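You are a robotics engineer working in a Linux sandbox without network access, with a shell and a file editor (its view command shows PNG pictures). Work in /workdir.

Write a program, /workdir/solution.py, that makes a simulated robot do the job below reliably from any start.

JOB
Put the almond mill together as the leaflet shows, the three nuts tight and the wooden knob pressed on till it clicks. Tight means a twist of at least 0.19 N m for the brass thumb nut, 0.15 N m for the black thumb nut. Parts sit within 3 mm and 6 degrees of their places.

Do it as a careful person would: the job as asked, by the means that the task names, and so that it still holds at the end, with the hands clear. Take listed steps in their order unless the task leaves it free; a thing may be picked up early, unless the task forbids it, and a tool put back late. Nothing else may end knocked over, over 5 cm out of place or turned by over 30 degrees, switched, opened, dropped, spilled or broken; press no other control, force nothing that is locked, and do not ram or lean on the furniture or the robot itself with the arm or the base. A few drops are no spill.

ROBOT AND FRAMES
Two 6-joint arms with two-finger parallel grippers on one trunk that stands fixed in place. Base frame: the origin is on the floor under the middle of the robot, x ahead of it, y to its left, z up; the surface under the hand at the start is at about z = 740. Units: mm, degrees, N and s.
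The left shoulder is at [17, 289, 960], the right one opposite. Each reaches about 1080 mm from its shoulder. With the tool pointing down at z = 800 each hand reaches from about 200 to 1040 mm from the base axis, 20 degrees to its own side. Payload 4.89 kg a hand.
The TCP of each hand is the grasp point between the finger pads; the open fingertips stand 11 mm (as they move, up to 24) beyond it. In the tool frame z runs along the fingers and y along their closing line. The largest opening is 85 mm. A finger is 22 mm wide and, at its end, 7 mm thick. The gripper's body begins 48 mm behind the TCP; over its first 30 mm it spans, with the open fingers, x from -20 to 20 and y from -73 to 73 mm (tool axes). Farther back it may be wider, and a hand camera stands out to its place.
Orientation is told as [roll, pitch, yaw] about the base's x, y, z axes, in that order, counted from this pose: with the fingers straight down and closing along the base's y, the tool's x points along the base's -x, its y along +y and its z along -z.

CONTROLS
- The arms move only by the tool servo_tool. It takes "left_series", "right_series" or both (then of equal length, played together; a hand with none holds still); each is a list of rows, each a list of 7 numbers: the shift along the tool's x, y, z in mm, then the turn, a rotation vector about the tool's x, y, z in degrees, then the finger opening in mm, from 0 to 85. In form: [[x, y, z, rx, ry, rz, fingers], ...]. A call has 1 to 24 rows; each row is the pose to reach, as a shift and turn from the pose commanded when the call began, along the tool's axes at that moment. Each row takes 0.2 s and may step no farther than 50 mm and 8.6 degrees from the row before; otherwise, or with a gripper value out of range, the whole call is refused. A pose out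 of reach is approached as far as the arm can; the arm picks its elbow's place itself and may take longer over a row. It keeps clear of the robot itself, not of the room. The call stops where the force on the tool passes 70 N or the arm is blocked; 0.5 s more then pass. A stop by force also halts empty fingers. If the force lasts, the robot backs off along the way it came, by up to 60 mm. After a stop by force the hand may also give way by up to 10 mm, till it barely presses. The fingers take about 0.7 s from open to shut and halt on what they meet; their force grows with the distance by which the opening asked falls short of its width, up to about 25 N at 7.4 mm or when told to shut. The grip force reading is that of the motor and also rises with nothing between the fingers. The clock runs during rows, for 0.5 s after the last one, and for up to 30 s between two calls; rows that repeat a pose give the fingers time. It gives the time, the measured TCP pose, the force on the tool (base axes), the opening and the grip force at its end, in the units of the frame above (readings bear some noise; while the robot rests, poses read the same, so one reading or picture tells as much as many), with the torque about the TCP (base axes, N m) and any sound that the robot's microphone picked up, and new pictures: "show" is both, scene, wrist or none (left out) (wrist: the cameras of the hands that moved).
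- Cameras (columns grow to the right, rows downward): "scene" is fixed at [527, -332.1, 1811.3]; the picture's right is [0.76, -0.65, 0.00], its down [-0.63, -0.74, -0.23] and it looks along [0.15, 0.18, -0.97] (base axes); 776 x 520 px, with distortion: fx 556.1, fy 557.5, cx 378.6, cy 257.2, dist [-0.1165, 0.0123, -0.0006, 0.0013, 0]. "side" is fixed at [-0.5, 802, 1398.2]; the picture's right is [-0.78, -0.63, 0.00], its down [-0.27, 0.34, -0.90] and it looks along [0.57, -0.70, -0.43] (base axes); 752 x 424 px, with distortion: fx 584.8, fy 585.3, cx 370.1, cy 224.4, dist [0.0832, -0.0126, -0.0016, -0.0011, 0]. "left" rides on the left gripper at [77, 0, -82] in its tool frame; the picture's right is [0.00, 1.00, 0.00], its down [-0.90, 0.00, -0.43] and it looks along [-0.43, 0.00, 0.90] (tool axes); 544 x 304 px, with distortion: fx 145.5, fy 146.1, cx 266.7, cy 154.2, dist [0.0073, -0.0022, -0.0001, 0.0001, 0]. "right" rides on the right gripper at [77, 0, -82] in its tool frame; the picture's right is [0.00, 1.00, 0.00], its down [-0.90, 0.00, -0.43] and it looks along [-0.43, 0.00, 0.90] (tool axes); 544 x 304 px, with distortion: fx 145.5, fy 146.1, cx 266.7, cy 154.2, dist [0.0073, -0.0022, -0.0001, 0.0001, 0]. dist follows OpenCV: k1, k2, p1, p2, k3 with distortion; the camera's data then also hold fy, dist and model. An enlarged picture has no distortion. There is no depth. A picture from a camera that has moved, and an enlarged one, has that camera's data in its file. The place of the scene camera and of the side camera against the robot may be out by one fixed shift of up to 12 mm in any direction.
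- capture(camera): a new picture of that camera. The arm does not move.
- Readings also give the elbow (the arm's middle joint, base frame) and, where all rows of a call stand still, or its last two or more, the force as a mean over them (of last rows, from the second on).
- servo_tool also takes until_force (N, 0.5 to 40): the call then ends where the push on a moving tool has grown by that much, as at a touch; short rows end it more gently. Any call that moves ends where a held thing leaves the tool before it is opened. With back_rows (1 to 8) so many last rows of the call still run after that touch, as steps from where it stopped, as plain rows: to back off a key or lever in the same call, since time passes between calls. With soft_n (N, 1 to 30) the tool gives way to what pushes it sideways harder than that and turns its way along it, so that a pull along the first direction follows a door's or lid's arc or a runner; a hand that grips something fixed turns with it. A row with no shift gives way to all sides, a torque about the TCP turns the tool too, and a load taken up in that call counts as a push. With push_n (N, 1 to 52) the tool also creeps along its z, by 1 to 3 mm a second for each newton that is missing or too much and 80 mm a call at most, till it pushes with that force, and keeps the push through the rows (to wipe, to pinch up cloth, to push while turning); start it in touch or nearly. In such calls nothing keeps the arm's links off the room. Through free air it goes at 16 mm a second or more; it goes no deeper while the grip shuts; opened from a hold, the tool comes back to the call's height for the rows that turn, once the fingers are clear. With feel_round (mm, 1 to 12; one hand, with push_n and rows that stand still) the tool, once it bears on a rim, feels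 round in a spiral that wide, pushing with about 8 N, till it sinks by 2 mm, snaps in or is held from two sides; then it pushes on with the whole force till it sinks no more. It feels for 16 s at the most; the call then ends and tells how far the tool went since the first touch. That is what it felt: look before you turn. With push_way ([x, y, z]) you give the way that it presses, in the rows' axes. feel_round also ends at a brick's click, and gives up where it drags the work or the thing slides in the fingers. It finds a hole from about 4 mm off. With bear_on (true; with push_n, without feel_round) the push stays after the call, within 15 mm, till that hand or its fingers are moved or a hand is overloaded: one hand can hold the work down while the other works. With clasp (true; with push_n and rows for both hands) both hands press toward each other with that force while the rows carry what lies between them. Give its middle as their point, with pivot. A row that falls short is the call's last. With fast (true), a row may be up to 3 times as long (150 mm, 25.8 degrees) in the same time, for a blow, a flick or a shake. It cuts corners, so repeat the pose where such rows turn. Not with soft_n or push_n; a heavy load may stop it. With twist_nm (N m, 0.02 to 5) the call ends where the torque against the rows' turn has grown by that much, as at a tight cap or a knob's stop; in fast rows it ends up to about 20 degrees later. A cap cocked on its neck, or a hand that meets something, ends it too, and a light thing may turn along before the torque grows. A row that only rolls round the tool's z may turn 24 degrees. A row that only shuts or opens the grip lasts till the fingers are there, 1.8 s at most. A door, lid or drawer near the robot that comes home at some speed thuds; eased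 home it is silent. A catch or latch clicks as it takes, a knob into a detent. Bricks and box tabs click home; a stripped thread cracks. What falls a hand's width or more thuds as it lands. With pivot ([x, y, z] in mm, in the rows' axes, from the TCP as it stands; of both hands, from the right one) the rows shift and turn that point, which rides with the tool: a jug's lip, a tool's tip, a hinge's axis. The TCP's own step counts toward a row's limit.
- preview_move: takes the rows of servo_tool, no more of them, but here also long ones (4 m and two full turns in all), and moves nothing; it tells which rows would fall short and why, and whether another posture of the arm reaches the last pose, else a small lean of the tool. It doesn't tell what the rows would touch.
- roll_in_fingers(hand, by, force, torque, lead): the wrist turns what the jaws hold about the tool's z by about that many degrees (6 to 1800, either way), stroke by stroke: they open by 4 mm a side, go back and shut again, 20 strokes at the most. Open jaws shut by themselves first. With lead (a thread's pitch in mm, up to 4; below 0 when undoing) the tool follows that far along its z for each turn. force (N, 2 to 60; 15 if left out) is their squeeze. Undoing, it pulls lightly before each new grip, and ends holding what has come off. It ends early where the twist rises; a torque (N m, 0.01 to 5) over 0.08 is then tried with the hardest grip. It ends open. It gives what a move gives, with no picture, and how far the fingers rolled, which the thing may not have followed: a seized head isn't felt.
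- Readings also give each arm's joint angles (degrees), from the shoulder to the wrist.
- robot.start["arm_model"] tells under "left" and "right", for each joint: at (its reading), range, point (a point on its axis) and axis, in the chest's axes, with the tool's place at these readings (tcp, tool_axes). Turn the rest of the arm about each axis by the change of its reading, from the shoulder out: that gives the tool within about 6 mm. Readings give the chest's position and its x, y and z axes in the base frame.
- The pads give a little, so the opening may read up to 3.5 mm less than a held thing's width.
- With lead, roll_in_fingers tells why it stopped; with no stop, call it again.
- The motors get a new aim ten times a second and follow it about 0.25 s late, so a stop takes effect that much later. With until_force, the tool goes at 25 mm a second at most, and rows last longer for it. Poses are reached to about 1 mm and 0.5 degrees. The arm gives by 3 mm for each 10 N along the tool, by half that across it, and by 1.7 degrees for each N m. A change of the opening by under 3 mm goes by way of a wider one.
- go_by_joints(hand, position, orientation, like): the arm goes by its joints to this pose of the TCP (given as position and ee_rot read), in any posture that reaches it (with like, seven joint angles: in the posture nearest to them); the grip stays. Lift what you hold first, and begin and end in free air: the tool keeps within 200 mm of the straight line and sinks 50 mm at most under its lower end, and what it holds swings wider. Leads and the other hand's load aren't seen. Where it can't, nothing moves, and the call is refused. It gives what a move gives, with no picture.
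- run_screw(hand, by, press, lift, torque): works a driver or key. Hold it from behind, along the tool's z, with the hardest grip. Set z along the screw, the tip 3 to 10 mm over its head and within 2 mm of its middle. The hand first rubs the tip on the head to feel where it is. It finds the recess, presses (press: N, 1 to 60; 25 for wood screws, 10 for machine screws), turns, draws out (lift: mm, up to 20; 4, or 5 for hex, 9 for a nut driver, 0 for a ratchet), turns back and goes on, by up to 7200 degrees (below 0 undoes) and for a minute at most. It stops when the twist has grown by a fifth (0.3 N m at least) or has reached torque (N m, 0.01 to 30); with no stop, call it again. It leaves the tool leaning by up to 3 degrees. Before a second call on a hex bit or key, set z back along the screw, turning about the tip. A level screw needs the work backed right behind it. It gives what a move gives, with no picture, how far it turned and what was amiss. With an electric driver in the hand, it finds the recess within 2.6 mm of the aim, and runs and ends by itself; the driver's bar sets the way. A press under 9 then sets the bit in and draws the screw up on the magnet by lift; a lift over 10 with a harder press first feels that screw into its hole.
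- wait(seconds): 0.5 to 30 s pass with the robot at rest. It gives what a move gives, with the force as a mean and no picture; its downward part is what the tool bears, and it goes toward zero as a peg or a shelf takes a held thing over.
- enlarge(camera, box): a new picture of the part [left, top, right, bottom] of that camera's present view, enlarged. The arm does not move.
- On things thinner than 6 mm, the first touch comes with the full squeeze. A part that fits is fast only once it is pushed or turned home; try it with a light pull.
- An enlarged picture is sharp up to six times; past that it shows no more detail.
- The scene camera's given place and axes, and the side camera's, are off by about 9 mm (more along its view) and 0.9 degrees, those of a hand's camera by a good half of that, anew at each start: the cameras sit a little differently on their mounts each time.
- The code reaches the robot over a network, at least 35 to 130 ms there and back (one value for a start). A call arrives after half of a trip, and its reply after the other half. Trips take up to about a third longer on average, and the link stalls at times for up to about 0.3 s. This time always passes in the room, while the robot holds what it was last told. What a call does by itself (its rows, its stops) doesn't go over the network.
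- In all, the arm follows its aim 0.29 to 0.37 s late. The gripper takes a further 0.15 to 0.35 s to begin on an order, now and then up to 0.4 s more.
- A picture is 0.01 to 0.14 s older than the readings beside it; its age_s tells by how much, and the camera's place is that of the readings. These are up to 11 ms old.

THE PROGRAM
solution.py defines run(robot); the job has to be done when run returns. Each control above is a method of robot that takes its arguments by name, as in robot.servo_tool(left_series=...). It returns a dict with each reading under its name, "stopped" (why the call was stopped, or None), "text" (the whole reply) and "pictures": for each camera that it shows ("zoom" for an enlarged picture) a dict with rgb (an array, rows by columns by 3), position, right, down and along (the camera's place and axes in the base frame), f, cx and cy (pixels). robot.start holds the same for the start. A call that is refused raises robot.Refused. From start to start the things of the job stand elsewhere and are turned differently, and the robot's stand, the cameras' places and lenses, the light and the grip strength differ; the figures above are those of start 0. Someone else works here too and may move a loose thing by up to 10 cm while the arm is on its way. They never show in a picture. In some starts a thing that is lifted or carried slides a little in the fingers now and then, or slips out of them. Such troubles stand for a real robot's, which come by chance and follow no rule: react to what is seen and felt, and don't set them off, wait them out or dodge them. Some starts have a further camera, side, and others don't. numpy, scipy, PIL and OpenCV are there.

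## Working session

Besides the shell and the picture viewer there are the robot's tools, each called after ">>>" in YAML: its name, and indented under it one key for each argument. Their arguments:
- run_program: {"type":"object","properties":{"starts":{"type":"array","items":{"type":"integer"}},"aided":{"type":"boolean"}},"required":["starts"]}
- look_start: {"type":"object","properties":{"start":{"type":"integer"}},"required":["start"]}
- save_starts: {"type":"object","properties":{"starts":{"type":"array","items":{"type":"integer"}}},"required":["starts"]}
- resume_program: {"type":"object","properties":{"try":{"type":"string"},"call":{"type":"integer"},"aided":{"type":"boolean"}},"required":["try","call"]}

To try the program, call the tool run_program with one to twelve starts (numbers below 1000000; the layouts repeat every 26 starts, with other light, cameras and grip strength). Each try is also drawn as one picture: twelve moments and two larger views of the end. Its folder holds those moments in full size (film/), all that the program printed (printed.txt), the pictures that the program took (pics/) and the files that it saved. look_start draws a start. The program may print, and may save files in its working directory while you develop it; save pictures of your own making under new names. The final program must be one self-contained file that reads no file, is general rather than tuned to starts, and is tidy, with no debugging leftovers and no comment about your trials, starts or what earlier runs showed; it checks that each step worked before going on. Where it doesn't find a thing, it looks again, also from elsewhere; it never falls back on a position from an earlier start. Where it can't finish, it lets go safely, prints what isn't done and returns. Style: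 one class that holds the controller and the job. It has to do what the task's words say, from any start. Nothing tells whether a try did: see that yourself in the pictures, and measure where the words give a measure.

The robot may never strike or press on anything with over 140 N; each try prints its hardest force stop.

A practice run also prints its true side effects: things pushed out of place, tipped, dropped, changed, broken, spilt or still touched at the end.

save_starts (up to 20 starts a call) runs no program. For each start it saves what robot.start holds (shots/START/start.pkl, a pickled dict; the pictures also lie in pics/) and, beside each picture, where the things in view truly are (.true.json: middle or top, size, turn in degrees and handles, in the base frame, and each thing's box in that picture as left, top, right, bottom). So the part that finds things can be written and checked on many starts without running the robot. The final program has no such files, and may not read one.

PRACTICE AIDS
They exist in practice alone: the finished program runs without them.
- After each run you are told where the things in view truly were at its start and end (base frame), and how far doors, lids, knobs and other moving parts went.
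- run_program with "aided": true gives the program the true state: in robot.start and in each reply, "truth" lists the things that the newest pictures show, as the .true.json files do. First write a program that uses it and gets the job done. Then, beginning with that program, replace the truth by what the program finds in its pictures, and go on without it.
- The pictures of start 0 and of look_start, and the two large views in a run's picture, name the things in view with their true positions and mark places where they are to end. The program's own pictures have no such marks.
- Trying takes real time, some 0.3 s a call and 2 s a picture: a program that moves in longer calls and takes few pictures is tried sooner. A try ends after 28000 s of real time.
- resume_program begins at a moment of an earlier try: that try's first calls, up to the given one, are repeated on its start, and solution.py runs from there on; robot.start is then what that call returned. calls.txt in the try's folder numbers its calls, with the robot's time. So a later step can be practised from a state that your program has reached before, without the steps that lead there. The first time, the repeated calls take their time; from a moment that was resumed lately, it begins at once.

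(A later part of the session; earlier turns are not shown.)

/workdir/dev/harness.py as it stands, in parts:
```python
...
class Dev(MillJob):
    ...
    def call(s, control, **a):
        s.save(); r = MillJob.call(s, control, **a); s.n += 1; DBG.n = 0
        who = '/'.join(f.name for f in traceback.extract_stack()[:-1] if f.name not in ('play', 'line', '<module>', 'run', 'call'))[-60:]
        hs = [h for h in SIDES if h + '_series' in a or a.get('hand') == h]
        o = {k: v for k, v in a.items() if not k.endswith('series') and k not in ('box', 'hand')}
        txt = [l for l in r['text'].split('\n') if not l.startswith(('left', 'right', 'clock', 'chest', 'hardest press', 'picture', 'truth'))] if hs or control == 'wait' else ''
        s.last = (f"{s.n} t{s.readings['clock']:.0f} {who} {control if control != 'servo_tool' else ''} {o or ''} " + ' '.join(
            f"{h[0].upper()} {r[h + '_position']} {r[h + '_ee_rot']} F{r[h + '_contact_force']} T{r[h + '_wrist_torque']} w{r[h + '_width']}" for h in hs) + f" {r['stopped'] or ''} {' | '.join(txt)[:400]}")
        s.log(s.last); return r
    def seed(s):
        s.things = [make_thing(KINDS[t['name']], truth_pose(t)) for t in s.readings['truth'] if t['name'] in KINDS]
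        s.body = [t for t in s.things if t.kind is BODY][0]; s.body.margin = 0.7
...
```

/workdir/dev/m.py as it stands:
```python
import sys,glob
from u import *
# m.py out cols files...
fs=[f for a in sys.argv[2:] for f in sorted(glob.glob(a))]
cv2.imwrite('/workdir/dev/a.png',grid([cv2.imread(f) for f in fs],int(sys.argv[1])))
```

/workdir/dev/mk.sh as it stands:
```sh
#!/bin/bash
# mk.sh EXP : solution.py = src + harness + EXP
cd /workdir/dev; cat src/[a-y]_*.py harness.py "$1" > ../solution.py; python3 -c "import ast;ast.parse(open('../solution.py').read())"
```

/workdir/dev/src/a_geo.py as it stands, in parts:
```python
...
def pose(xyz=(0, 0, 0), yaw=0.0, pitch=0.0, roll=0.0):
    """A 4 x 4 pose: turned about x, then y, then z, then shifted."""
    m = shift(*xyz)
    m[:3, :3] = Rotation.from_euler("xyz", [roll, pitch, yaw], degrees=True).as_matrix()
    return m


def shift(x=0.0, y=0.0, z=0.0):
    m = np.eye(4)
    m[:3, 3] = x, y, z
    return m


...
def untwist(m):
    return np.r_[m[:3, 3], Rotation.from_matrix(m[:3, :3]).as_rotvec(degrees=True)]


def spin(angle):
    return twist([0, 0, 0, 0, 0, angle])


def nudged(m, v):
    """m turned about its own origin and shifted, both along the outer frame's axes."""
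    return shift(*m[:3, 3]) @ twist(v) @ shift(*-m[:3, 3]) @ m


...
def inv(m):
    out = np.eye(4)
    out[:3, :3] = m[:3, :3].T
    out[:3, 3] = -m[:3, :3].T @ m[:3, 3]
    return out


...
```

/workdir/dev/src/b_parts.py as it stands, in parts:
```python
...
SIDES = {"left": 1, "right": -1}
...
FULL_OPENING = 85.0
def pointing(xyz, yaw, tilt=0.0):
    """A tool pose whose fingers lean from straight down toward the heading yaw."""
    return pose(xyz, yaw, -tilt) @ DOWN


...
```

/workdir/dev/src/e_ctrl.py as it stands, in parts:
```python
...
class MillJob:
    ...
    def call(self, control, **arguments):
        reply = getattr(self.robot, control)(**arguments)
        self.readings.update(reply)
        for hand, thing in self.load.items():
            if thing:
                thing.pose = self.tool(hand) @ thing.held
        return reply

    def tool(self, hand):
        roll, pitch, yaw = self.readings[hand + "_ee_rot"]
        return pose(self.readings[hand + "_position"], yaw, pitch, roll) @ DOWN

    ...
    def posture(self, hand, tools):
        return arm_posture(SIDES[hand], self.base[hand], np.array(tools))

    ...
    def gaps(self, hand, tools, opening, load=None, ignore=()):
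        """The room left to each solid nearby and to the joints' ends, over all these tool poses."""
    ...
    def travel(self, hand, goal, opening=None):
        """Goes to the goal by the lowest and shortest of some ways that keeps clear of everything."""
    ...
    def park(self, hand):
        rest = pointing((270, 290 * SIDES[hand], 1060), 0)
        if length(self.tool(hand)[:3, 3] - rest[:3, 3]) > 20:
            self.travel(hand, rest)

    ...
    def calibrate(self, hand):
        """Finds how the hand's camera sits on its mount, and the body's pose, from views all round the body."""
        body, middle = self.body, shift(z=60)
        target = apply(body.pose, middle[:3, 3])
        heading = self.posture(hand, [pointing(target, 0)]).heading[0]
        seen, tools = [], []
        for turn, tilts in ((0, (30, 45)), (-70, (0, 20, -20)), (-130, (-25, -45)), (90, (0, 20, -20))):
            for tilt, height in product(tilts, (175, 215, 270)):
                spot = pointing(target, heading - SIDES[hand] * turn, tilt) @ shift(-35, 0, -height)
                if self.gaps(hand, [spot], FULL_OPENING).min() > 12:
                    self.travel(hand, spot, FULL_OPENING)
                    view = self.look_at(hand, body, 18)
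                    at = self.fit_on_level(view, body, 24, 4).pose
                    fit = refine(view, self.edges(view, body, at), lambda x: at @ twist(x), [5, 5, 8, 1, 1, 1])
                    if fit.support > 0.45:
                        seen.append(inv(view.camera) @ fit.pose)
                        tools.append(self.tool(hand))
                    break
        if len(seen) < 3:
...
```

View /workdir/dev/a.png

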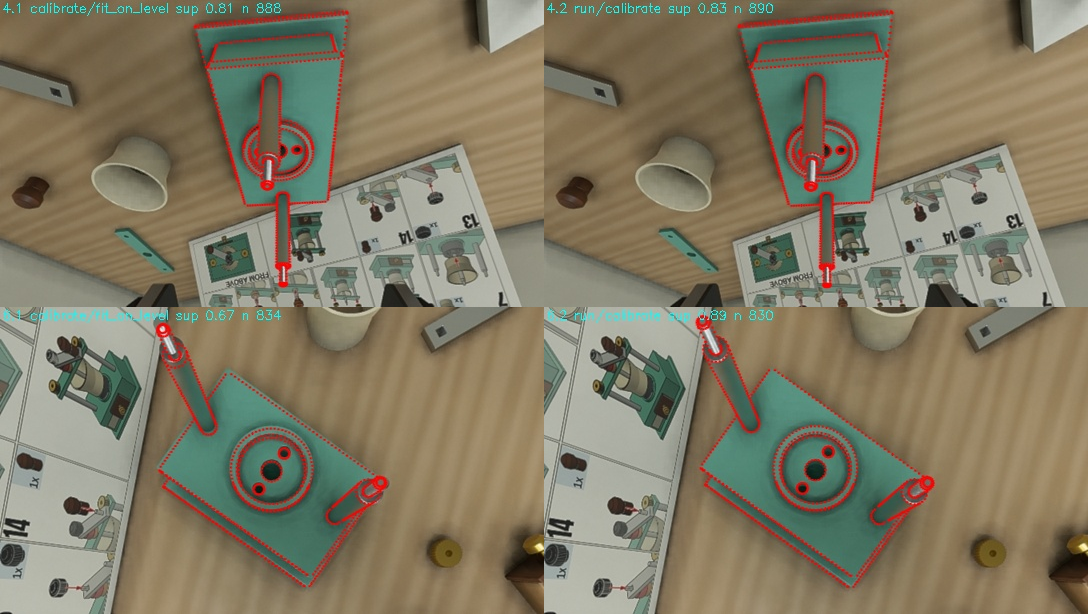

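```bash
cd /workdir/dev && python3 - <<'EOF'
p='src/e_ctrl.py';s=open(p).read()
s=s.replace("""        for turn, tilts in ((0, (30, 45)), (-70, (0, 20, -20)), (-130, (-25, -45)), (90, (0, 20, -20))):
            for tilt, height in product(tilts, (175, 215, 270)):
                spot = pointing(target, heading - SIDES[hand] * turn, tilt) @ shift(-35, 0, -height)
                if self.gaps(hand, [spot], FULL_OPENING).min() > 12:
""","""        for turn, least_tilt in ((-110, 0), (-30, 35), (35, 0), (110, 25)):
            for tilt, height in product(range(least_tilt, 50, 10), (175, 215)):
                spot = pointing(target, heading, tilt) @ spin(turn) @ shift(-35, 0, -height)
                if self.gaps(hand, [spot], FULL_OPENING).min() > 10:
""")
open(p,'w').write(s)
p='harness.py';s=open(p).read()
s=s.replace("('play', 'line', '<module>', 'run', 'call')","('play', 'line', '<module>', 'run', 'call', '_run_module_as_main', '_run_code', 'look_at')").replace("('box', 'hand')","('box', 'hand', 'camera')")
open(p,'w').write(s)
EOF
./mk.sh x1.py
```

```text
(no output)
```

>>> run_program:
  starts: [0]
  aided: true

```text
start 0: the program ran to its end; ended at 279 s after 150 calls; force stops 0; side effects: none; picture: runs/008_start0/film.png
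truly, at the start (base frame, mm): mill body middle [743.0, -94.0, 821.0], turned -24.0 degrees; flour drawer middle [464.0, -58.0, 760.0], turned 51.0 degrees; bronze bush middle [797.0, 253.0, 748.0], turned 73.0 degrees; mill spindle middle [729.0, 118.0, 816.0], turned -83.0 degrees; grinding cone middle [613.0, 177.0, 751.0], turned -108.0 degrees; grinding ring middle [577.0, 51.0, 755.0], turned 11.0 degrees; mill hopper middle [715.0, -263.0, 766.0], turned 157.0 degrees; mill bridge middle [871.0, -442.0, 744.0], turned -18.0 degrees; bronze bush middle [863.0, 212.0, 748.0], turned 158.0 degrees; red collar middle [616.0, -473.0, 746.0], turned -64.0 degrees; mill crank middle [591.0, -291.0, 752.0], turned -138.0 degrees; brass thumb nut middle [663.0, -571.0, 747.0], turned 122.0 degrees; brass thumb nut middle [572.0, -65.0, 747.0], turned 179.0 degrees; black thumb nut middle [540.0, -379.0, 749.0], turned -25.0 degrees; wooden knob middle [677.0, -424.0, 759.0], turned 151.0 degrees; parts block middle [723.0, 167.0, 750.0], turned -83.0 degrees
truly, at the end (base frame, mm): mill body middle [744.0, -94.0, 821.0], turned -24.0 degrees; flour drawer middle [464.0, -58.0, 760.0], turned 51.0 degrees; bronze bush middle [743.0, -95.0, 796.0], turned -5.0 degrees; mill spindle middle [777.0, 0.0, 747.0], turned 45.0 degrees; grinding cone middle [744.0, -92.0, 816.0], turned -21.0 degrees; grinding ring middle [743.0, -94.0, 811.0], turned 6.0 degrees; mill hopper middle [743.0, -93.0, 844.0], turned -174.0 degrees; mill bridge middle [743.0, -94.0, 888.0], turned -24.0 degrees; bronze bush middle [863.0, 212.0, 748.0], turned 158.0 degrees; red collar middle [616.0, -473.0, 746.0], turned -64.0 degrees; mill crank middle [591.0, -291.0, 752.0], turned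 -138.0 degrees; brass thumb nut middle [663.0, -571.0, 747.0], turned 122.0 degrees; brass thumb nut middle [572.0, -65.0, 747.0], turned 179.0 degrees; black thumb nut middle [540.0, -379.0, 749.0], turned -25.0 degrees; wooden knob middle [677.0, -424.0, 759.0], turned 151.0 degrees; leaflet middle [968.0, -133.0, 873.0], turned -89.0 degrees
h [ 0.09  0.77 16.64  0.3   0.1  -0.02] [-1.   0.  -0.4]
   T mill spindle [ 0.35  0.53 65.99] yaw -92 tilt 1
  feel [ 2.56  1.13 12.74 -0.1   0.3  -0.92] 53 t118 simple  {'push_n': 10, 'feel_round': 3, 'push_way': [0.006981260297961552, -0.005235836234674429, 0.99996192328687]} L [743.3, -98.1, 918.9] [-0.1, -0.2, -114.5] F[-1.3, 2.8, 5.8] T[0.33, 0.13, -0.01] w10.0  the left tool went since the first touch: [0.3, -2.7, -3.0]
   T mill spindle [ 0.64 -2.62 62.99] yaw -81 tilt 3
  seen [-1.6   1.02 -0.    0.    0.    1.49] 0.35
   T mill body [ 0.35  0.53 -1.01] yaw 0 tilt 0
   T mill spindle [ 0.64 -2.62 63.99] yaw -80 tilt 3
grinding cone left tool [0.0, 44.7, 67.9]
  after touch [ 0.75  0.74  6.14  0.2  -0.43  0.13] [0.5 0.3 1.6]
   T grinding cone [ 0.58 -0.98 72.99] yaw 2 tilt 1
  feel [ 1.09  4.79 -4.19 -0.3  -0.42 -0.37] row 2 (left hand): it sank and bears again, or is held from two sides; the commanded pose is now the measured one the left tool went since the first touch: [2.1, 3.7, -10.0] | stopped in row 2 (left hand): it sank and bears again, or is held from two sides; the commanded pose is now the measured one
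   T grinding cone [ 0.81  3.48 63.99] yaw 1 tilt 0
  seen [ 0.22  0.11 -0.    0.    0.   38.97] 0.41
   T mill body [ 0.58 -0.98 -1.01] yaw 0 tilt 0
   T mill spindle [-7.01 98.35 -6.01] yaw 69 tilt 92
   T grinding cone [ 0.81  3.48 63.99] yaw 1 tilt 0
grinding ring left tool [-0.4, 44.6, 66.0]
  after touch [-0.58  0.11  0.19  0.14  0.16 -0.01] [-0.5 -0.4  0.8]
   T grinding ring [-0.38 -1.58 54.99] yaw 30 tilt 0
  seen [-0.7   0.58 -0.01  0.    0.    0.  ] 0.94
   T mill body [ 0.54 -1.18 -1.01] yaw 0 tilt 0
   T mill spindle [-7.04 98.16 -6.01] yaw 69 tilt 92
   T grinding ring [-0.38 -1.58 54.99] yaw 30 tilt 0
mill hopper left tool [0.0, -15.7, -24.0]
  after touch [-0.7   0.21 -0.41  0.02  0.23 -0.36] [ 0.5 -0.7  2.9]
   T mill hopper [-0.47  0.65 76.99] yaw -150 tilt 0
  seen [-0.21 -0.54 -0.03  0.    0.    0.  ] 0.94
   T mill body [ 0.84  0.14 -1.01] yaw 0 tilt 0
   T mill spindle [-6.58 99.48 -6.01] yaw 69 tilt 92
   T mill hopper [-0.47  0.65 76.99] yaw -150 tilt 0
mill bridge right tool [0.3, 0.5, -23.2]
  after touch [ 0.66  0.88 -0.08 -0.2  -0.12  0.08] [0.1 0.7 1.4]
   T mill bridge [  0.39   1.48 142.99] yaw 1 tilt 0
  seen [ 0.26 -0.05  0.01  0.    0.   -0.37] 0.98
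   T mill body [ 0.39  1.48 -1.01] yaw 1 tilt 0
   T mill spindle [ -8.98 100.66  -6.01] yaw 70 tilt 92
   T mill bridge [ -0.52   1.06 142.99] yaw 1 tilt 0
```

```bash
cd /workdir; head -20 runs/008_start0/printed.txt; sed -n 18,110p runs/008_start0/log.txt | cut -c1-260
```

```text
left [ 0.15  1.59  4.12 -0.19  0.04 -0.01  0.18  0.1   0.84  0.45] 1.7932210605205465 [743.18 -93.9  740.84] -23.549137721373906
right [-0.27  3.8   6.76  0.13  0.14  0.65  0.41 -0.49  0.17 -1.1 ] 4.438589415753857 [743.6  -94.39 741.01] -24.653441469912597
bronze bush left tool [-0.4, -30.0, -114.4]
  after touch [ 0.34 -0.19  7.04 -0.01 -0.17 -0.02] [ 0.3 -1.  -0.3]
   T bronze bush [ 0.83  1.57 51.99] yaw 0 tilt 10
   T bronze bush [-12.61 327.39  -1.01] yaw -178 tilt 0
  feel [-0.56 -3.37  2.63  0.29 -1.04  0.38] ow 2 (left hand): it sank and bears again, or is held from two sides; the commanded pose is now the measured one the left tool went since the first touch: [-2.6, -2.3, -3.7] | stopped in row 2 (left hand): it sank and bears again, or is held from two sides; the commanded pose is now the measured one
   T bronze bush [-0.09  1.17 45.99] yaw 4 tilt 38
   T bronze bush [-12.61 327.39  -1.01] yaw -178 tilt 0
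  seen [-0.84 -4.93 -0.    0.    0.    0.  ] 0.41
   T mill body [ 0.71 -0.66 -1.01] yaw 0 tilt 0
   T bronze bush [-0.09  1.17 45.99] yaw 6 tilt 39
   T mill spindle [-97.83 187.64   3.99] yaw -59 tilt 0
   T bronze bush [-12.61 327.39  -1.01] yaw -178 tilt 0
mill spindle left tool [-0.1, -0.2, -113.6]
  after touch [ 0.09  0.77 16.64  0.3   0.1  -0.02] [-1.   0.  -0.4]
   T mill spindle [ 0.35  0.53 65.99] yaw -92 tilt 1
  feel [ 2.56  1.13 12.74 -0.1   0.3  -0.92] 53 t118 simple  {'push_n': 10, 'feel_round': 3, 'push_way': [0.006981260297961552, -0.005235836234674429, 0.99996192328687]} L [743.3, -98.1, 918.9] [-0.1, -0.2, -114.5] F[-1.3, 2.8, 5.8] T[0.33, 0.13, -0.01] w10.0  the left tool went since the first touch: [0.3, -2.7, -3.0]
   T mill spindle [ 0.64 -2.62 62.99] yaw -81 tilt 3
  seen [-1.6   1.02 -0.    0.    0.    1.49] 0.35
  fit 10.2 run/calibrate sup 0.86 n 867 [-0.38  1.12  4.21  0.17 -0.2  -0.54] -> [745.15 -90.35 744.22] -23.5
left [ 0.15  1.59  4.12 -0.19  0.04 -0.01  0.18  0.1   0.84  0.45] 1.7932210605205465 [743.18 -93.9  740.84] -23.549137721373906
11 t27 park/travel   L [287.5, 271.8, 1053.6] [-1.0, -1.1, -6.4] F[-0.4, -0.8, -1.2] T[-0.05, 0.01, -0.01] w85.2  
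12 t28 park/travel   L [270.3, 289.6, 1060.4] [0.5, -0.1, -0.1] F[0.0, -0.5, 0.3] T[-0.01, 0.02, -0.01] w85.2  
13 t32 calibrate/travel   R [723.1, -65.3, 974.9] [0.5, -0.1, 125.6] F[0.7, -0.5, -0.4] T[-0.01, 0.0, 0.01] w84.9  
14 t32 calibrate/look enlarge    
  fit 14.1 calibrate/fit_on_level sup 0.67 n 694 [-0.41  0.03 -0.   -0.37] -> [747.78 -98.38 740.84] -24.1
  fit 14.2 run/calibrate sup 0.88 n 694 [ 0.44  0.82  5.65  0.43 -0.26  0.06] -> [748.51 -97.81 746.48] -24.0
15 t36 calibrate/travel   R [665.7, -97.5, 961.2] [-19.4, -30.4, 50.4] F[0.3, 1.0, -0.3] T[-0.02, 0.0, -0.01] w84.9  
16 t36 calibrate/look enlarge    
  fit 16.1 calibrate/fit_on_level sup 0.77 n 1095 [-0.05 -0.12  0.03  0.07] -> [739.13 -99.53 740.87] -24.6
  fit 16.2 run/calibrate sup 0.79 n 1095 [ 0.11 -0.16  0.91  0.31 -0.57  0.09] -> [739.17 -99.72 741.78] -24.5
17 t40 calibrate/travel   R [776.1, -105.2, 975.7] [-0.5, -0.2, -19.8] F[0.3, -0.3, 0.5] T[0.0, -0.03, 0.0] w84.9  
18 t40 calibrate/look enlarge    
  fit 18.1 calibrate/fit_on_level sup 0.63 n 693 [-0.21 -0.27  0.02  0.31] -> [737.47 -93.68 740.86] -23.6
  fit 18.2 run/calibrate sup 0.90 n 693 [-0.1  -0.37  5.42 -0.48 -0.08 -0.54] -> [737.23 -93.98 746.28] -24.1
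19 t44 calibrate/travel   R [670.0, -147.7, 954.0] [23.5, 8.7, -93.0] F[-0.2, -0.3, 0.2] T[0.02, -0.02, -0.01] w84.9  
20 t44 calibrate/look enlarge    
  fit 20.1 calibrate/fit_on_level sup 0.63 n 855 [ 0.3  -0.04  0.02 -0.04] -> [742.48 -88.94 740.85] -24.4
  fit 20.2 run/calibrate sup 0.66 n 858 [-0.02 -1.39  0.9  -0.5  -0.3   0.24] -> [741.89 -90.2  741.76] -24.1
right [-0.27  3.8   6.76  0.13  0.14  0.65  0.41 -0.49  0.17 -1.1 ] 4.438589415753857 [743.6  -94.39 741.01] -24.653441469912597
21 t50 simple/bring/fetch/take/park/travel   R [270.2, -290.6, 1058.7] [0.1, -0.6, 0.0] F[1.1, -0.1, 0.2] T[0.0, 0.0, -0.05] w84.9  
22 t54 simple/bring/fetch/take/travel   L [794.7, 255.7, 815.2] [-0.4, -30.0, -16.8] F[0.5, -0.3, 0.0] T[-0.02, 0.02, -0.03] w35.7  
23 t54 simple/bring/fetch/take/find_loose/look enlarge    
  fit 23.1 find_loose/fit_on_level sup 0.84 n 122 [-0.06 -0.1  -0.    0.  ] -> [797.44 252.9  740.  ] 73.0
24 t56 simple/bring/fetch/take   L [792.8, 253.3, 788.3] [0.2, -30.2, -17.1] F[-0.8, 0.6, 0.7] T[-0.02, 0.01, 0.01] w35.7  
25 t57 simple/bring/fetch/take/touch  {'until_force': 8} L [794.4, 253.5, 776.9] [-0.3, -30.0, -16.8] F[0.1, 0.1, -0.2] T[0.02, 0.02, 0.05] w35.7  
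26 t58 simple/bring/fetch/take/set_fingers   L [794.4, 253.6, 776.9] [-0.4, -30.0, -16.8] F[0.6, -0.3, 0.5] T[-0.02, 0.01, 0.0] w24.0  
27 t59 simple/bring/fetch/take   L [793.8, 253.9, 811.6] [-0.4, -30.0, -16.8] F[0.0, 0.5, -1.0] T[0.01, -0.02, -0.01] w24.0  
28 t59 simple/bring/fetch/take/check_hold/look enlarge    
  fit 28.1 take/check_hold sup 0.82 n 103 [-0.87 -0.01 -0.1   0.07 -0.  ] -> [797.34 252.58 775.22] 73.0
29 t64 simple/bring/travel   L [759.5, 4.0, 897.4] [-1.1, -28.1, -109.0] F[0.0, 0.4, -0.4] T[0.0, -0.01, -0.02] w24.0  
30 t66 simple/bring/travel   L [745.4, -90.8, 858.0] [-0.4, -30.0, -114.4] F[-0.6, 0.4, -0.5] T[-0.01, 0.03, 0.0] w24.0  
31 t66 simple/bring/find_body/look enlarge    
  fit 31.1 find_body/fit_on_level sup 0.73 n 686 [ 0.52  0.28  0.03 -0.12] -> [743.61 -93.11 741.04] -23.6
32 t66 simple/bring/check_hold/look enlarge    
  fit 32.1 bring/check_hold sup 0.84 n 99 [-0.01 -0.02 -0.03  0.12 -0.  ] -> [743.64 -94.05 821.64] -24.6
bronze bush left tool [-0.4, -30.0, -114.4]
33 t67 simple   L [745.4, -89.2, 844.5] [0.2, -30.2, -113.7] F[-0.2, -0.2, 0.5] T[0.01, 0.0, 0.0] w24.0  
[ 0.16  0.49 19.64 -0.01 -0.17 -0.02]
34 t68 simple   L [744.6, -90.3, 836.4] [0.2, -30.2, -113.7] F[-0.5, 0.5, -0.6] T[-0.02, -0.01, 0.0] w24.0  
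[-0.14 -0.84 11.54 -0.01 -0.17 -0.02]
35 t69 simple/touch  {'until_force': 6} L [745.3, -89.9, 831.9] [0.2, -30.2, -113.7] F[0.3, -1.0, -0.3] T[0.0, 0.01, -0.06] w24.0 stopped in row 2 (left hand): the force on the tool changed by as much as was asked; the commanded pose now lies on the row's line
  after touch [ 0.34 -0.19  7.04 -0.01 -0.17 -0.02] [ 0.3 -1.  -0.3]
   T bronze bush [ 0.83  1.57 51.99] yaw 0 tilt 10
   T bronze bush [-12.61 327.39  -1.01] yaw -178 tilt 0
36 t81 simple  {'push_n': 10, 'feel_round': 3, 'push_way': [0.5030199466302352, -0.0030168820605819824, 0.8642695364958484]} L [742.6, -92.4, 827.5] [1.2, -29.9, -113.8] F[0.0, -0.3, -0.3] T[-0.02, 0.0, 0.02] w24.0 stopped in row 2 (left hand): it sank and bea
  feel [-0.56 -3.37  2.63  0.29 -1.04  0.38] ow 2 (left hand): it sank and bears again, or is held from two sides; the commanded pose is now the measured one the left tool went since the first touch: [-2.6, -2.3, -3.7] | stopped in row 2 (left hand): it sank a
   T bronze bush [-0.09  1.17 45.99] yaw 4 tilt 38
   T bronze bush [-12.61 327.39  -1.01] yaw -178 tilt 0
37 t82 simple/let_go/set_fingers   L [742.7, -92.3, 827.5] [1.2, -29.9, -113.8] F[0.1, 0.3, -0.6] T[0.01, 0.02, 0.01] w29.8  
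38 t83 simple/let_go   L [742.5, -92.2, 870.4] [1.2, -29.8, -113.7] F[0.4, -0.6, 0.0] T[0.01, -0.01, -0.01] w29.9  
39 t83 simple/look enlarge    
  fit 39.1 simple/fit_on_level sup 0.41 n 83 [-0.24 -0.18 -0.    0.  ] -> [740.87 -97.29 788.51] -23.6
  seen [-0.84 -4.93 -0.    0.    0.    0.  ] 0.41
   T mill body [ 0.71 -0.66 -1.01] yaw 0 tilt 0
   T bronze bush [-0.09  1.17 45.99] yaw 6 tilt 39
   T mill spindle [-97.83 187.64   3.99] yaw -59 tilt 0
   T bronze bush [-12.61 327.39  -1.01] yaw -178 tilt 0
40 t86 simple/bring/fetch/take/travel   L [730.1, 117.7, 942.6] [-0.1, 0.0, -83.0] F[0.5, 0.1, 0.4] T[-0.01, 0.02, 0.03] w22.1  
41 t86 simple/bring/fetch/take/find_loose/look enlarge    
  fit 41.1 find_loose/fit_on_level sup 0.82 n 271 [-0.24  0.32 -0.   -0.84] -> [729.76 116.82 745.  ] -80.7
42 t88 simple/bring/fetch/take   L [729.2, 117.4, 919.1] [-0.1, 0.1, -80.7] F[0.4, -0.2, -0.4] T[0.03, 0.0, -0.01] w22.1  
43 t91 simple/bring/fetch/take/touch  {'until_force': 8} L [729.3, 116.2, 860.8] [0.2, -0.3, -80.7] F[0.6, 0.9, 0.2] T[-0.01, 0.0, 0.05] w22.1  
44 t93 simple/bring/fetch/take/set_fingers   L [729.4, 116.2, 860.7] [0.2, -0.3, -80.7] F[0.7, 0.1, 0.2] T[-0.03, 0.0, -0.01] w10.0  
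45 t94 simple/bring/fetch/take   L [729.6, 115.8, 895.7] [0.2, -0.3, -80.7] F[-0.1, -0.3, -0.1] T[0.04, -0.02, 0.02] w10.0  
46 t94 simple/bring/fetch/take/check_hold/look enlarge    
  fit 46.1 take/check_hold sup 0.76 n 211 [-0.18 -0.03 -0.03  0.12  0.22] -> [729.87 116.47 780.03] -80.5
47 t96 simple/bring/travel   L [744.4, -93.2, 946.6] [-0.1, -0.2, -113.6] F[-0.3, 0.3, -1.0] T[-0.02, -0.02, 0.0] w10.0  
48 t96 simple/bring/find_body/look enlarge    
  fit 48.1 find_body/fit_on_level sup 0.73 n 815 [-0.15  0.27  0.06 -0.03] -> [743.47 -94.34 741.08] -23.6
49 t96 simple/bring/check_hold/look enlarge    
  fit 49.1 bring/check_hold sup 0.76 n 212 [-0.04 -0.01 -0.02  0.08 -0.24] -> [744.56 -92.24 830.95] -113.6
mill spindle left tool [-0.1, -0.2, -113.6]
50 t98 simple   L [742.8, -95.4, 932.4] [-0.3, -0.7, -113.6] F[0.0, 0.1, -1.4] T[-0.02, -0.01, -0.02] w10.0  
[ 1.3  -0.83 26.23 -0.3  -0.2  -0.02]
51 t99 simple   L [743.5, -95.0, 923.7] [0.3, -0.4, -113.6] F[-0.3, 0.5, -1.1] T[-0.02, 0.03, 0.0] w10.0  
[ 0.05  0.86 17.54  0.3   0.1  -0.02]
52 t100 simple/touch  {'until_force': 6} L [743.4, -95.0, 922.8] [0.3, -0.4, -113.6] F[-1.0, 0.0, -0.4] T[-0.03, 0.05, 0.0] w10.0 stopped in row 2 (left hand): the force on the tool changed by as much as was asked; the commanded pose now lies on the row's line
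  after touch [ 0.09  0.77 16.64  0.3   0.1  -0.02] [-1.   0.  -0.4]
   T mill spindle [ 0.35  0.53 65.99] yaw -92 tilt 1
53 t118 simple  {'push_n': 10, 'feel_round': 3, 'push_way': [0.006981260297961552, -0.005235836234674429, 0.99996192328687]} L [743.3, -98.1, 918.9] [-0.1, -0.2, -114.5] F[-1.3, 2.8, 5.8] T[0.33, 0.13, -0.01] w10.0  the left tool went since the first touch: [0
  feel [ 2.56  1.13 12.74 -0.1   0.3  -0.92] 53 t118 simple  {'push_n': 10, 'feel_round': 3, 'push_way': [0.006981260297961552, -0.005235836234674429, 0.99996192328687]} L [743.3, -98.1, 918.9] [-0.1, -0.2, -114.5] F[-1.3, 2.8, 5.8] T[0.33, 0.13, -0.01] w10.0 
   T mill spindle [ 0.64 -2.62 62.99] yaw -81 tilt 3
54 t119 simple/let_go/set_fingers   L [743.0, -98.1, 919.2] [-0.1, -0.2, -114.5] F[0.3, -0.5, -0.4] T[0.03, 0.0, 0.0] w16.0  
55 t120 simple/let_go   L [743.1, -99.2, 964.2] [0.3, -0.3, -113.8] F[0.3, -0.7, 0.6] T[0.0, 0.01, -0.02] w16.0  
56 t120 simple/look enlarge    
  fit 56.1 simple/fit_on_level sup 0.35 n 271 [ 0.08  0.05 -0.   -0.06] -> [745.04 -93.29 790.51] -112.1
  seen [-1.6   1.02 -0.    0.    0.    1.49] 0.35
   T mill body [ 0.35  0.53 -1.01] yaw 0 tilt 0
   T mill spindle [ 0.64 -2.62 63.99] yaw -80 tilt 3
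57 t126 simple/bring/fetch/set_aside/take/travel   L [610.8, 177.4, 817.1] [-0.2, -0.3, -108.0] F[-0.1, -1.2, 0.1] T[-0.01, -0.02, 0.01] w44.3  heard: thud
58 t126 simple/bring/fetch/set_aside/take/find_loose/look enlarge    
```

```bash
cd /workdir; ls runs/008_start0/fit | tr '\n' ' '; python3 dev/m.py 3 'runs/008_start0/fit/020_2*' 'runs/008_start0/fit/02[38]*' 'runs/008_start0/fit/03[12]*' 'runs/008_start0/fit/04[169]*' 'runs/008_start0/fit/0[5-7]*'
```

```text
004_1.jpg 004_2.jpg 006_1.jpg 006_2.jpg 008_1.jpg 008_2.jpg 010_1.jpg 010_2.jpg 014_1.jpg 014_2.jpg 016_1.jpg 016_2.jpg 018_1.jpg 018_2.jpg 020_1.jpg 020_2.jpg 023_1.jpg 028_1.jpg 031_1.jpg 032_1.jpg 039_1.jpg 041_1.jpg 046_1.jpg 048_1.jpg 049_1.jpg 056_1.jpg 058_1.jpg 063_1.jpg 065_1.jpg 071_1.jpg 076_1.jpg 079_1.jpg 080_1.jpg 087_1.jpg 089_1.jpg 094_1.jpg 096_1.jpg 097_1.jpg 103_1.jpg 106_1.jpg 111_1.jpg 113_1.jpg 114_1.jpg 120_1.jpg 123_1.jpg 128_1.jpg 130_1.jpg 136_1.jpg 141_1.jpg 143_1.jpg 144_1.jpg 150_1.jpg 
```

View /workdir/dev/a.png

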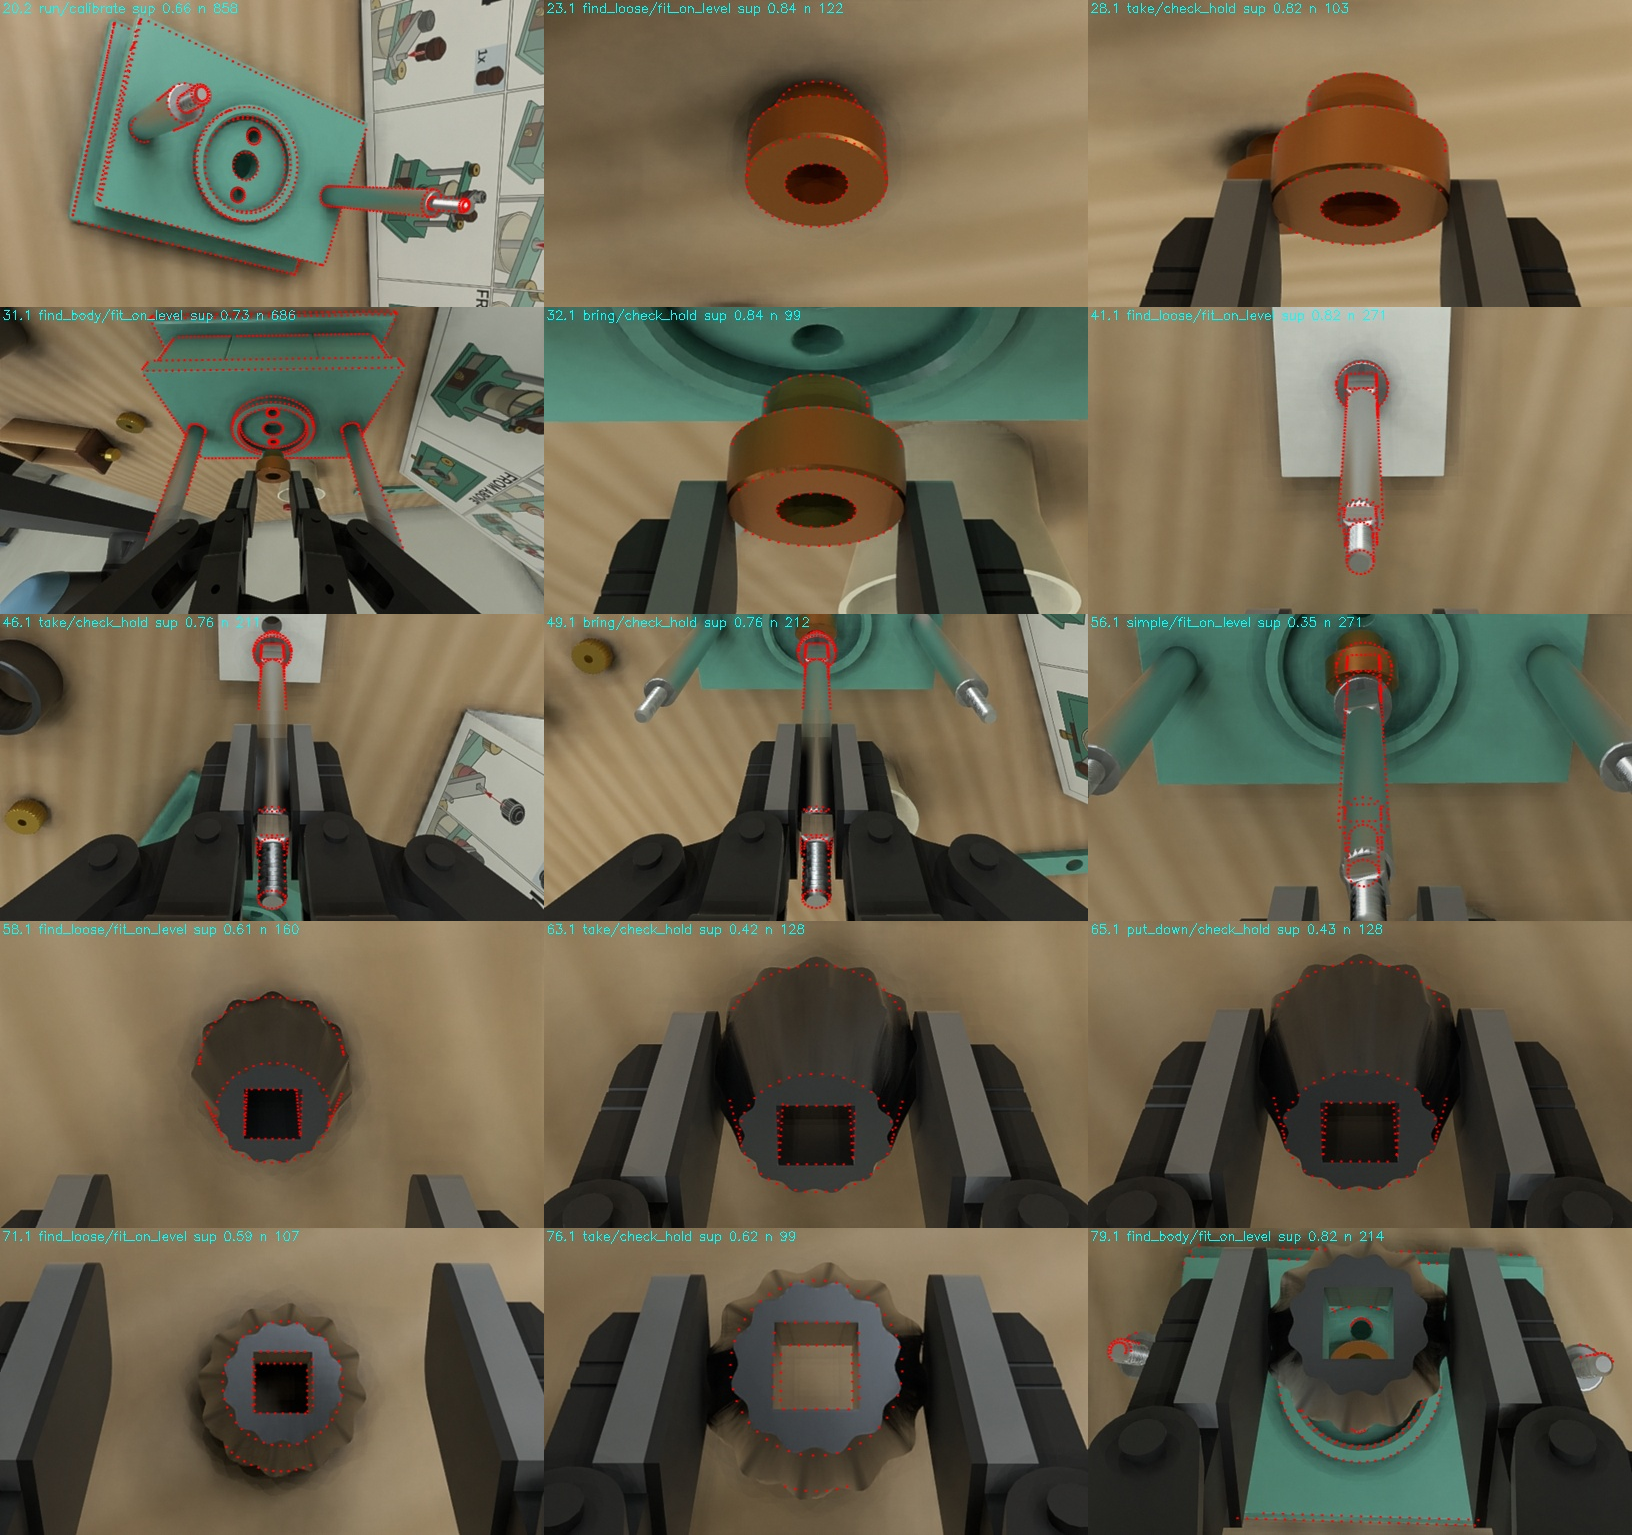

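```bash
cd /workdir/dev && cat > x2.py <<'EOF'
RESUME=[]
def run(robot):
    s=Dev(robot); s.seed(); h='right'; s.park('left'); out=[]
    for name,P in(('v',pointing((720,-100,980),40)),('t',pointing((600,-100,990),-60,-45))):
        s.travel(h,P); C=s.tool(h); C=P.copy()
        hd=s.posture(h,[P]).heading[0]; A=pose(yaw=hd)[:3,:3]
        def go(tag,ds,hold=0):
            nonlocal C
            Ps=[nudged(C,[*A@d[:3],*A@d[3:]]) for d in np.array(ds,float)]
            rows=[[*untwist(inv(C)@p).tolist(),85] for p in Ps]; rows+=[rows[-1]]*hold
            r=s.call('servo_tool',right_series=rows); C=Ps[-1]; T=s.tool(h)
            e=np.r_[A.T@(T[:3,3]-C[:3,3]),A.T@untwist(T@inv(C))[3:]]
            out.append(f"{name} {tag:8s} e {e} J {r['right_joint angles']}")
        go('still',[[0]*6]); go('still',[[0]*6],5)
        for ax,st,n in((1,.3,8),(1,-.3,8),(0,.3,7),(0,-.3,7),(2,-4,5),(2,4,2),(2,-1,6),(3,.15,5),(4,.15,5)) if name=='v' else ((2,-4,5),(1,.4,6),(1,-.4,6)):
            for k in range(n): go(f'{ax}:{st}',[np.eye(6)[ax]*st])
        for k in range(3):
            go('jump',[np.random.default_rng(k).uniform(-1,1,6)*[15,15,10,3,3,3]])
            v=np.array([1,1,1,.3,.3,.3])
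            go('dither',[v*a*(-1)**i for i,a in enumerate((4,3,2.2,1.6,1.1,.7,.4,.2,0))])
            go('down',[[0,0,-5,0,0,0]])
        for k in range(4):
            go('hook',[[3*(k%2*2-1),-4,6,1,1,1],[0,3,8,.6,0,.6],[0,0,8,0,0,0],[0,0,4,0,0,0],[0]*6])
    open('arm.txt','w').write('\n'.join(out))
EOF
./mk.sh x2.py
```

```text
(no output)
```

>>> run_program:
  starts: [0]
  aided: true

```text
start 0: the program ran to its end; ended at 113 s after 103 calls; force stops 0; side effects: none; picture: runs/009_start0/film.png
truly, at the start (base frame, mm): mill body middle [743.0, -94.0, 821.0], turned -24.0 degrees; flour drawer middle [464.0, -58.0, 760.0], turned 51.0 degrees; bronze bush middle [797.0, 253.0, 748.0], turned 73.0 degrees; mill spindle middle [729.0, 118.0, 816.0], turned -83.0 degrees; grinding cone middle [613.0, 177.0, 751.0], turned -108.0 degrees; grinding ring middle [577.0, 51.0, 755.0], turned 11.0 degrees; mill hopper middle [715.0, -263.0, 766.0], turned 157.0 degrees; mill bridge middle [871.0, -442.0, 744.0], turned -18.0 degrees; bronze bush middle [863.0, 212.0, 748.0], turned 158.0 degrees; red collar middle [616.0, -473.0, 746.0], turned -64.0 degrees; mill crank middle [591.0, -291.0, 752.0], turned -138.0 degrees; brass thumb nut middle [663.0, -571.0, 747.0], turned 122.0 degrees; brass thumb nut middle [572.0, -65.0, 747.0], turned 179.0 degrees; black thumb nut middle [540.0, -379.0, 749.0], turned -25.0 degrees; wooden knob middle [677.0, -424.0, 759.0], turned 151.0 degrees; parts block middle [723.0, 167.0, 750.0], turned -83.0 degrees
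truly, at the end (base frame, mm): mill body middle [743.0, -94.0, 821.0], turned -24.0 degrees; flour drawer middle [464.0, -58.0, 760.0], turned 51.0 degrees; bronze bush middle [797.0, 253.0, 748.0], turned 73.0 degrees; mill spindle middle [729.0, 118.0, 816.0], turned -83.0 degrees; grinding cone middle [613.0, 177.0, 751.0], turned -108.0 degrees; grinding ring middle [577.0, 51.0, 755.0], turned 11.0 degrees; mill hopper middle [715.0, -263.0, 766.0], turned 157.0 degrees; mill bridge middle [871.0, -442.0, 744.0], turned -18.0 degrees; bronze bush middle [863.0, 212.0, 748.0], turned 158.0 degrees; red collar middle [616.0, -473.0, 746.0], turned -64.0 degrees; mill crank middle [591.0, -291.0, 752.0], turned -138.0 degrees; brass thumb nut middle [663.0, -571.0, 747.0], turned 122.0 degrees; brass thumb nut middle [572.0, -65.0, 747.0], turned 179.0 degrees; black thumb nut middle [540.0, -379.0, 749.0], turned -25.0 degrees; wooden knob middle [677.0, -424.0, 759.0], turned 151.0 degrees; parts block middle [723.0, 167.0, 750.0], turned -83.0 degrees
```

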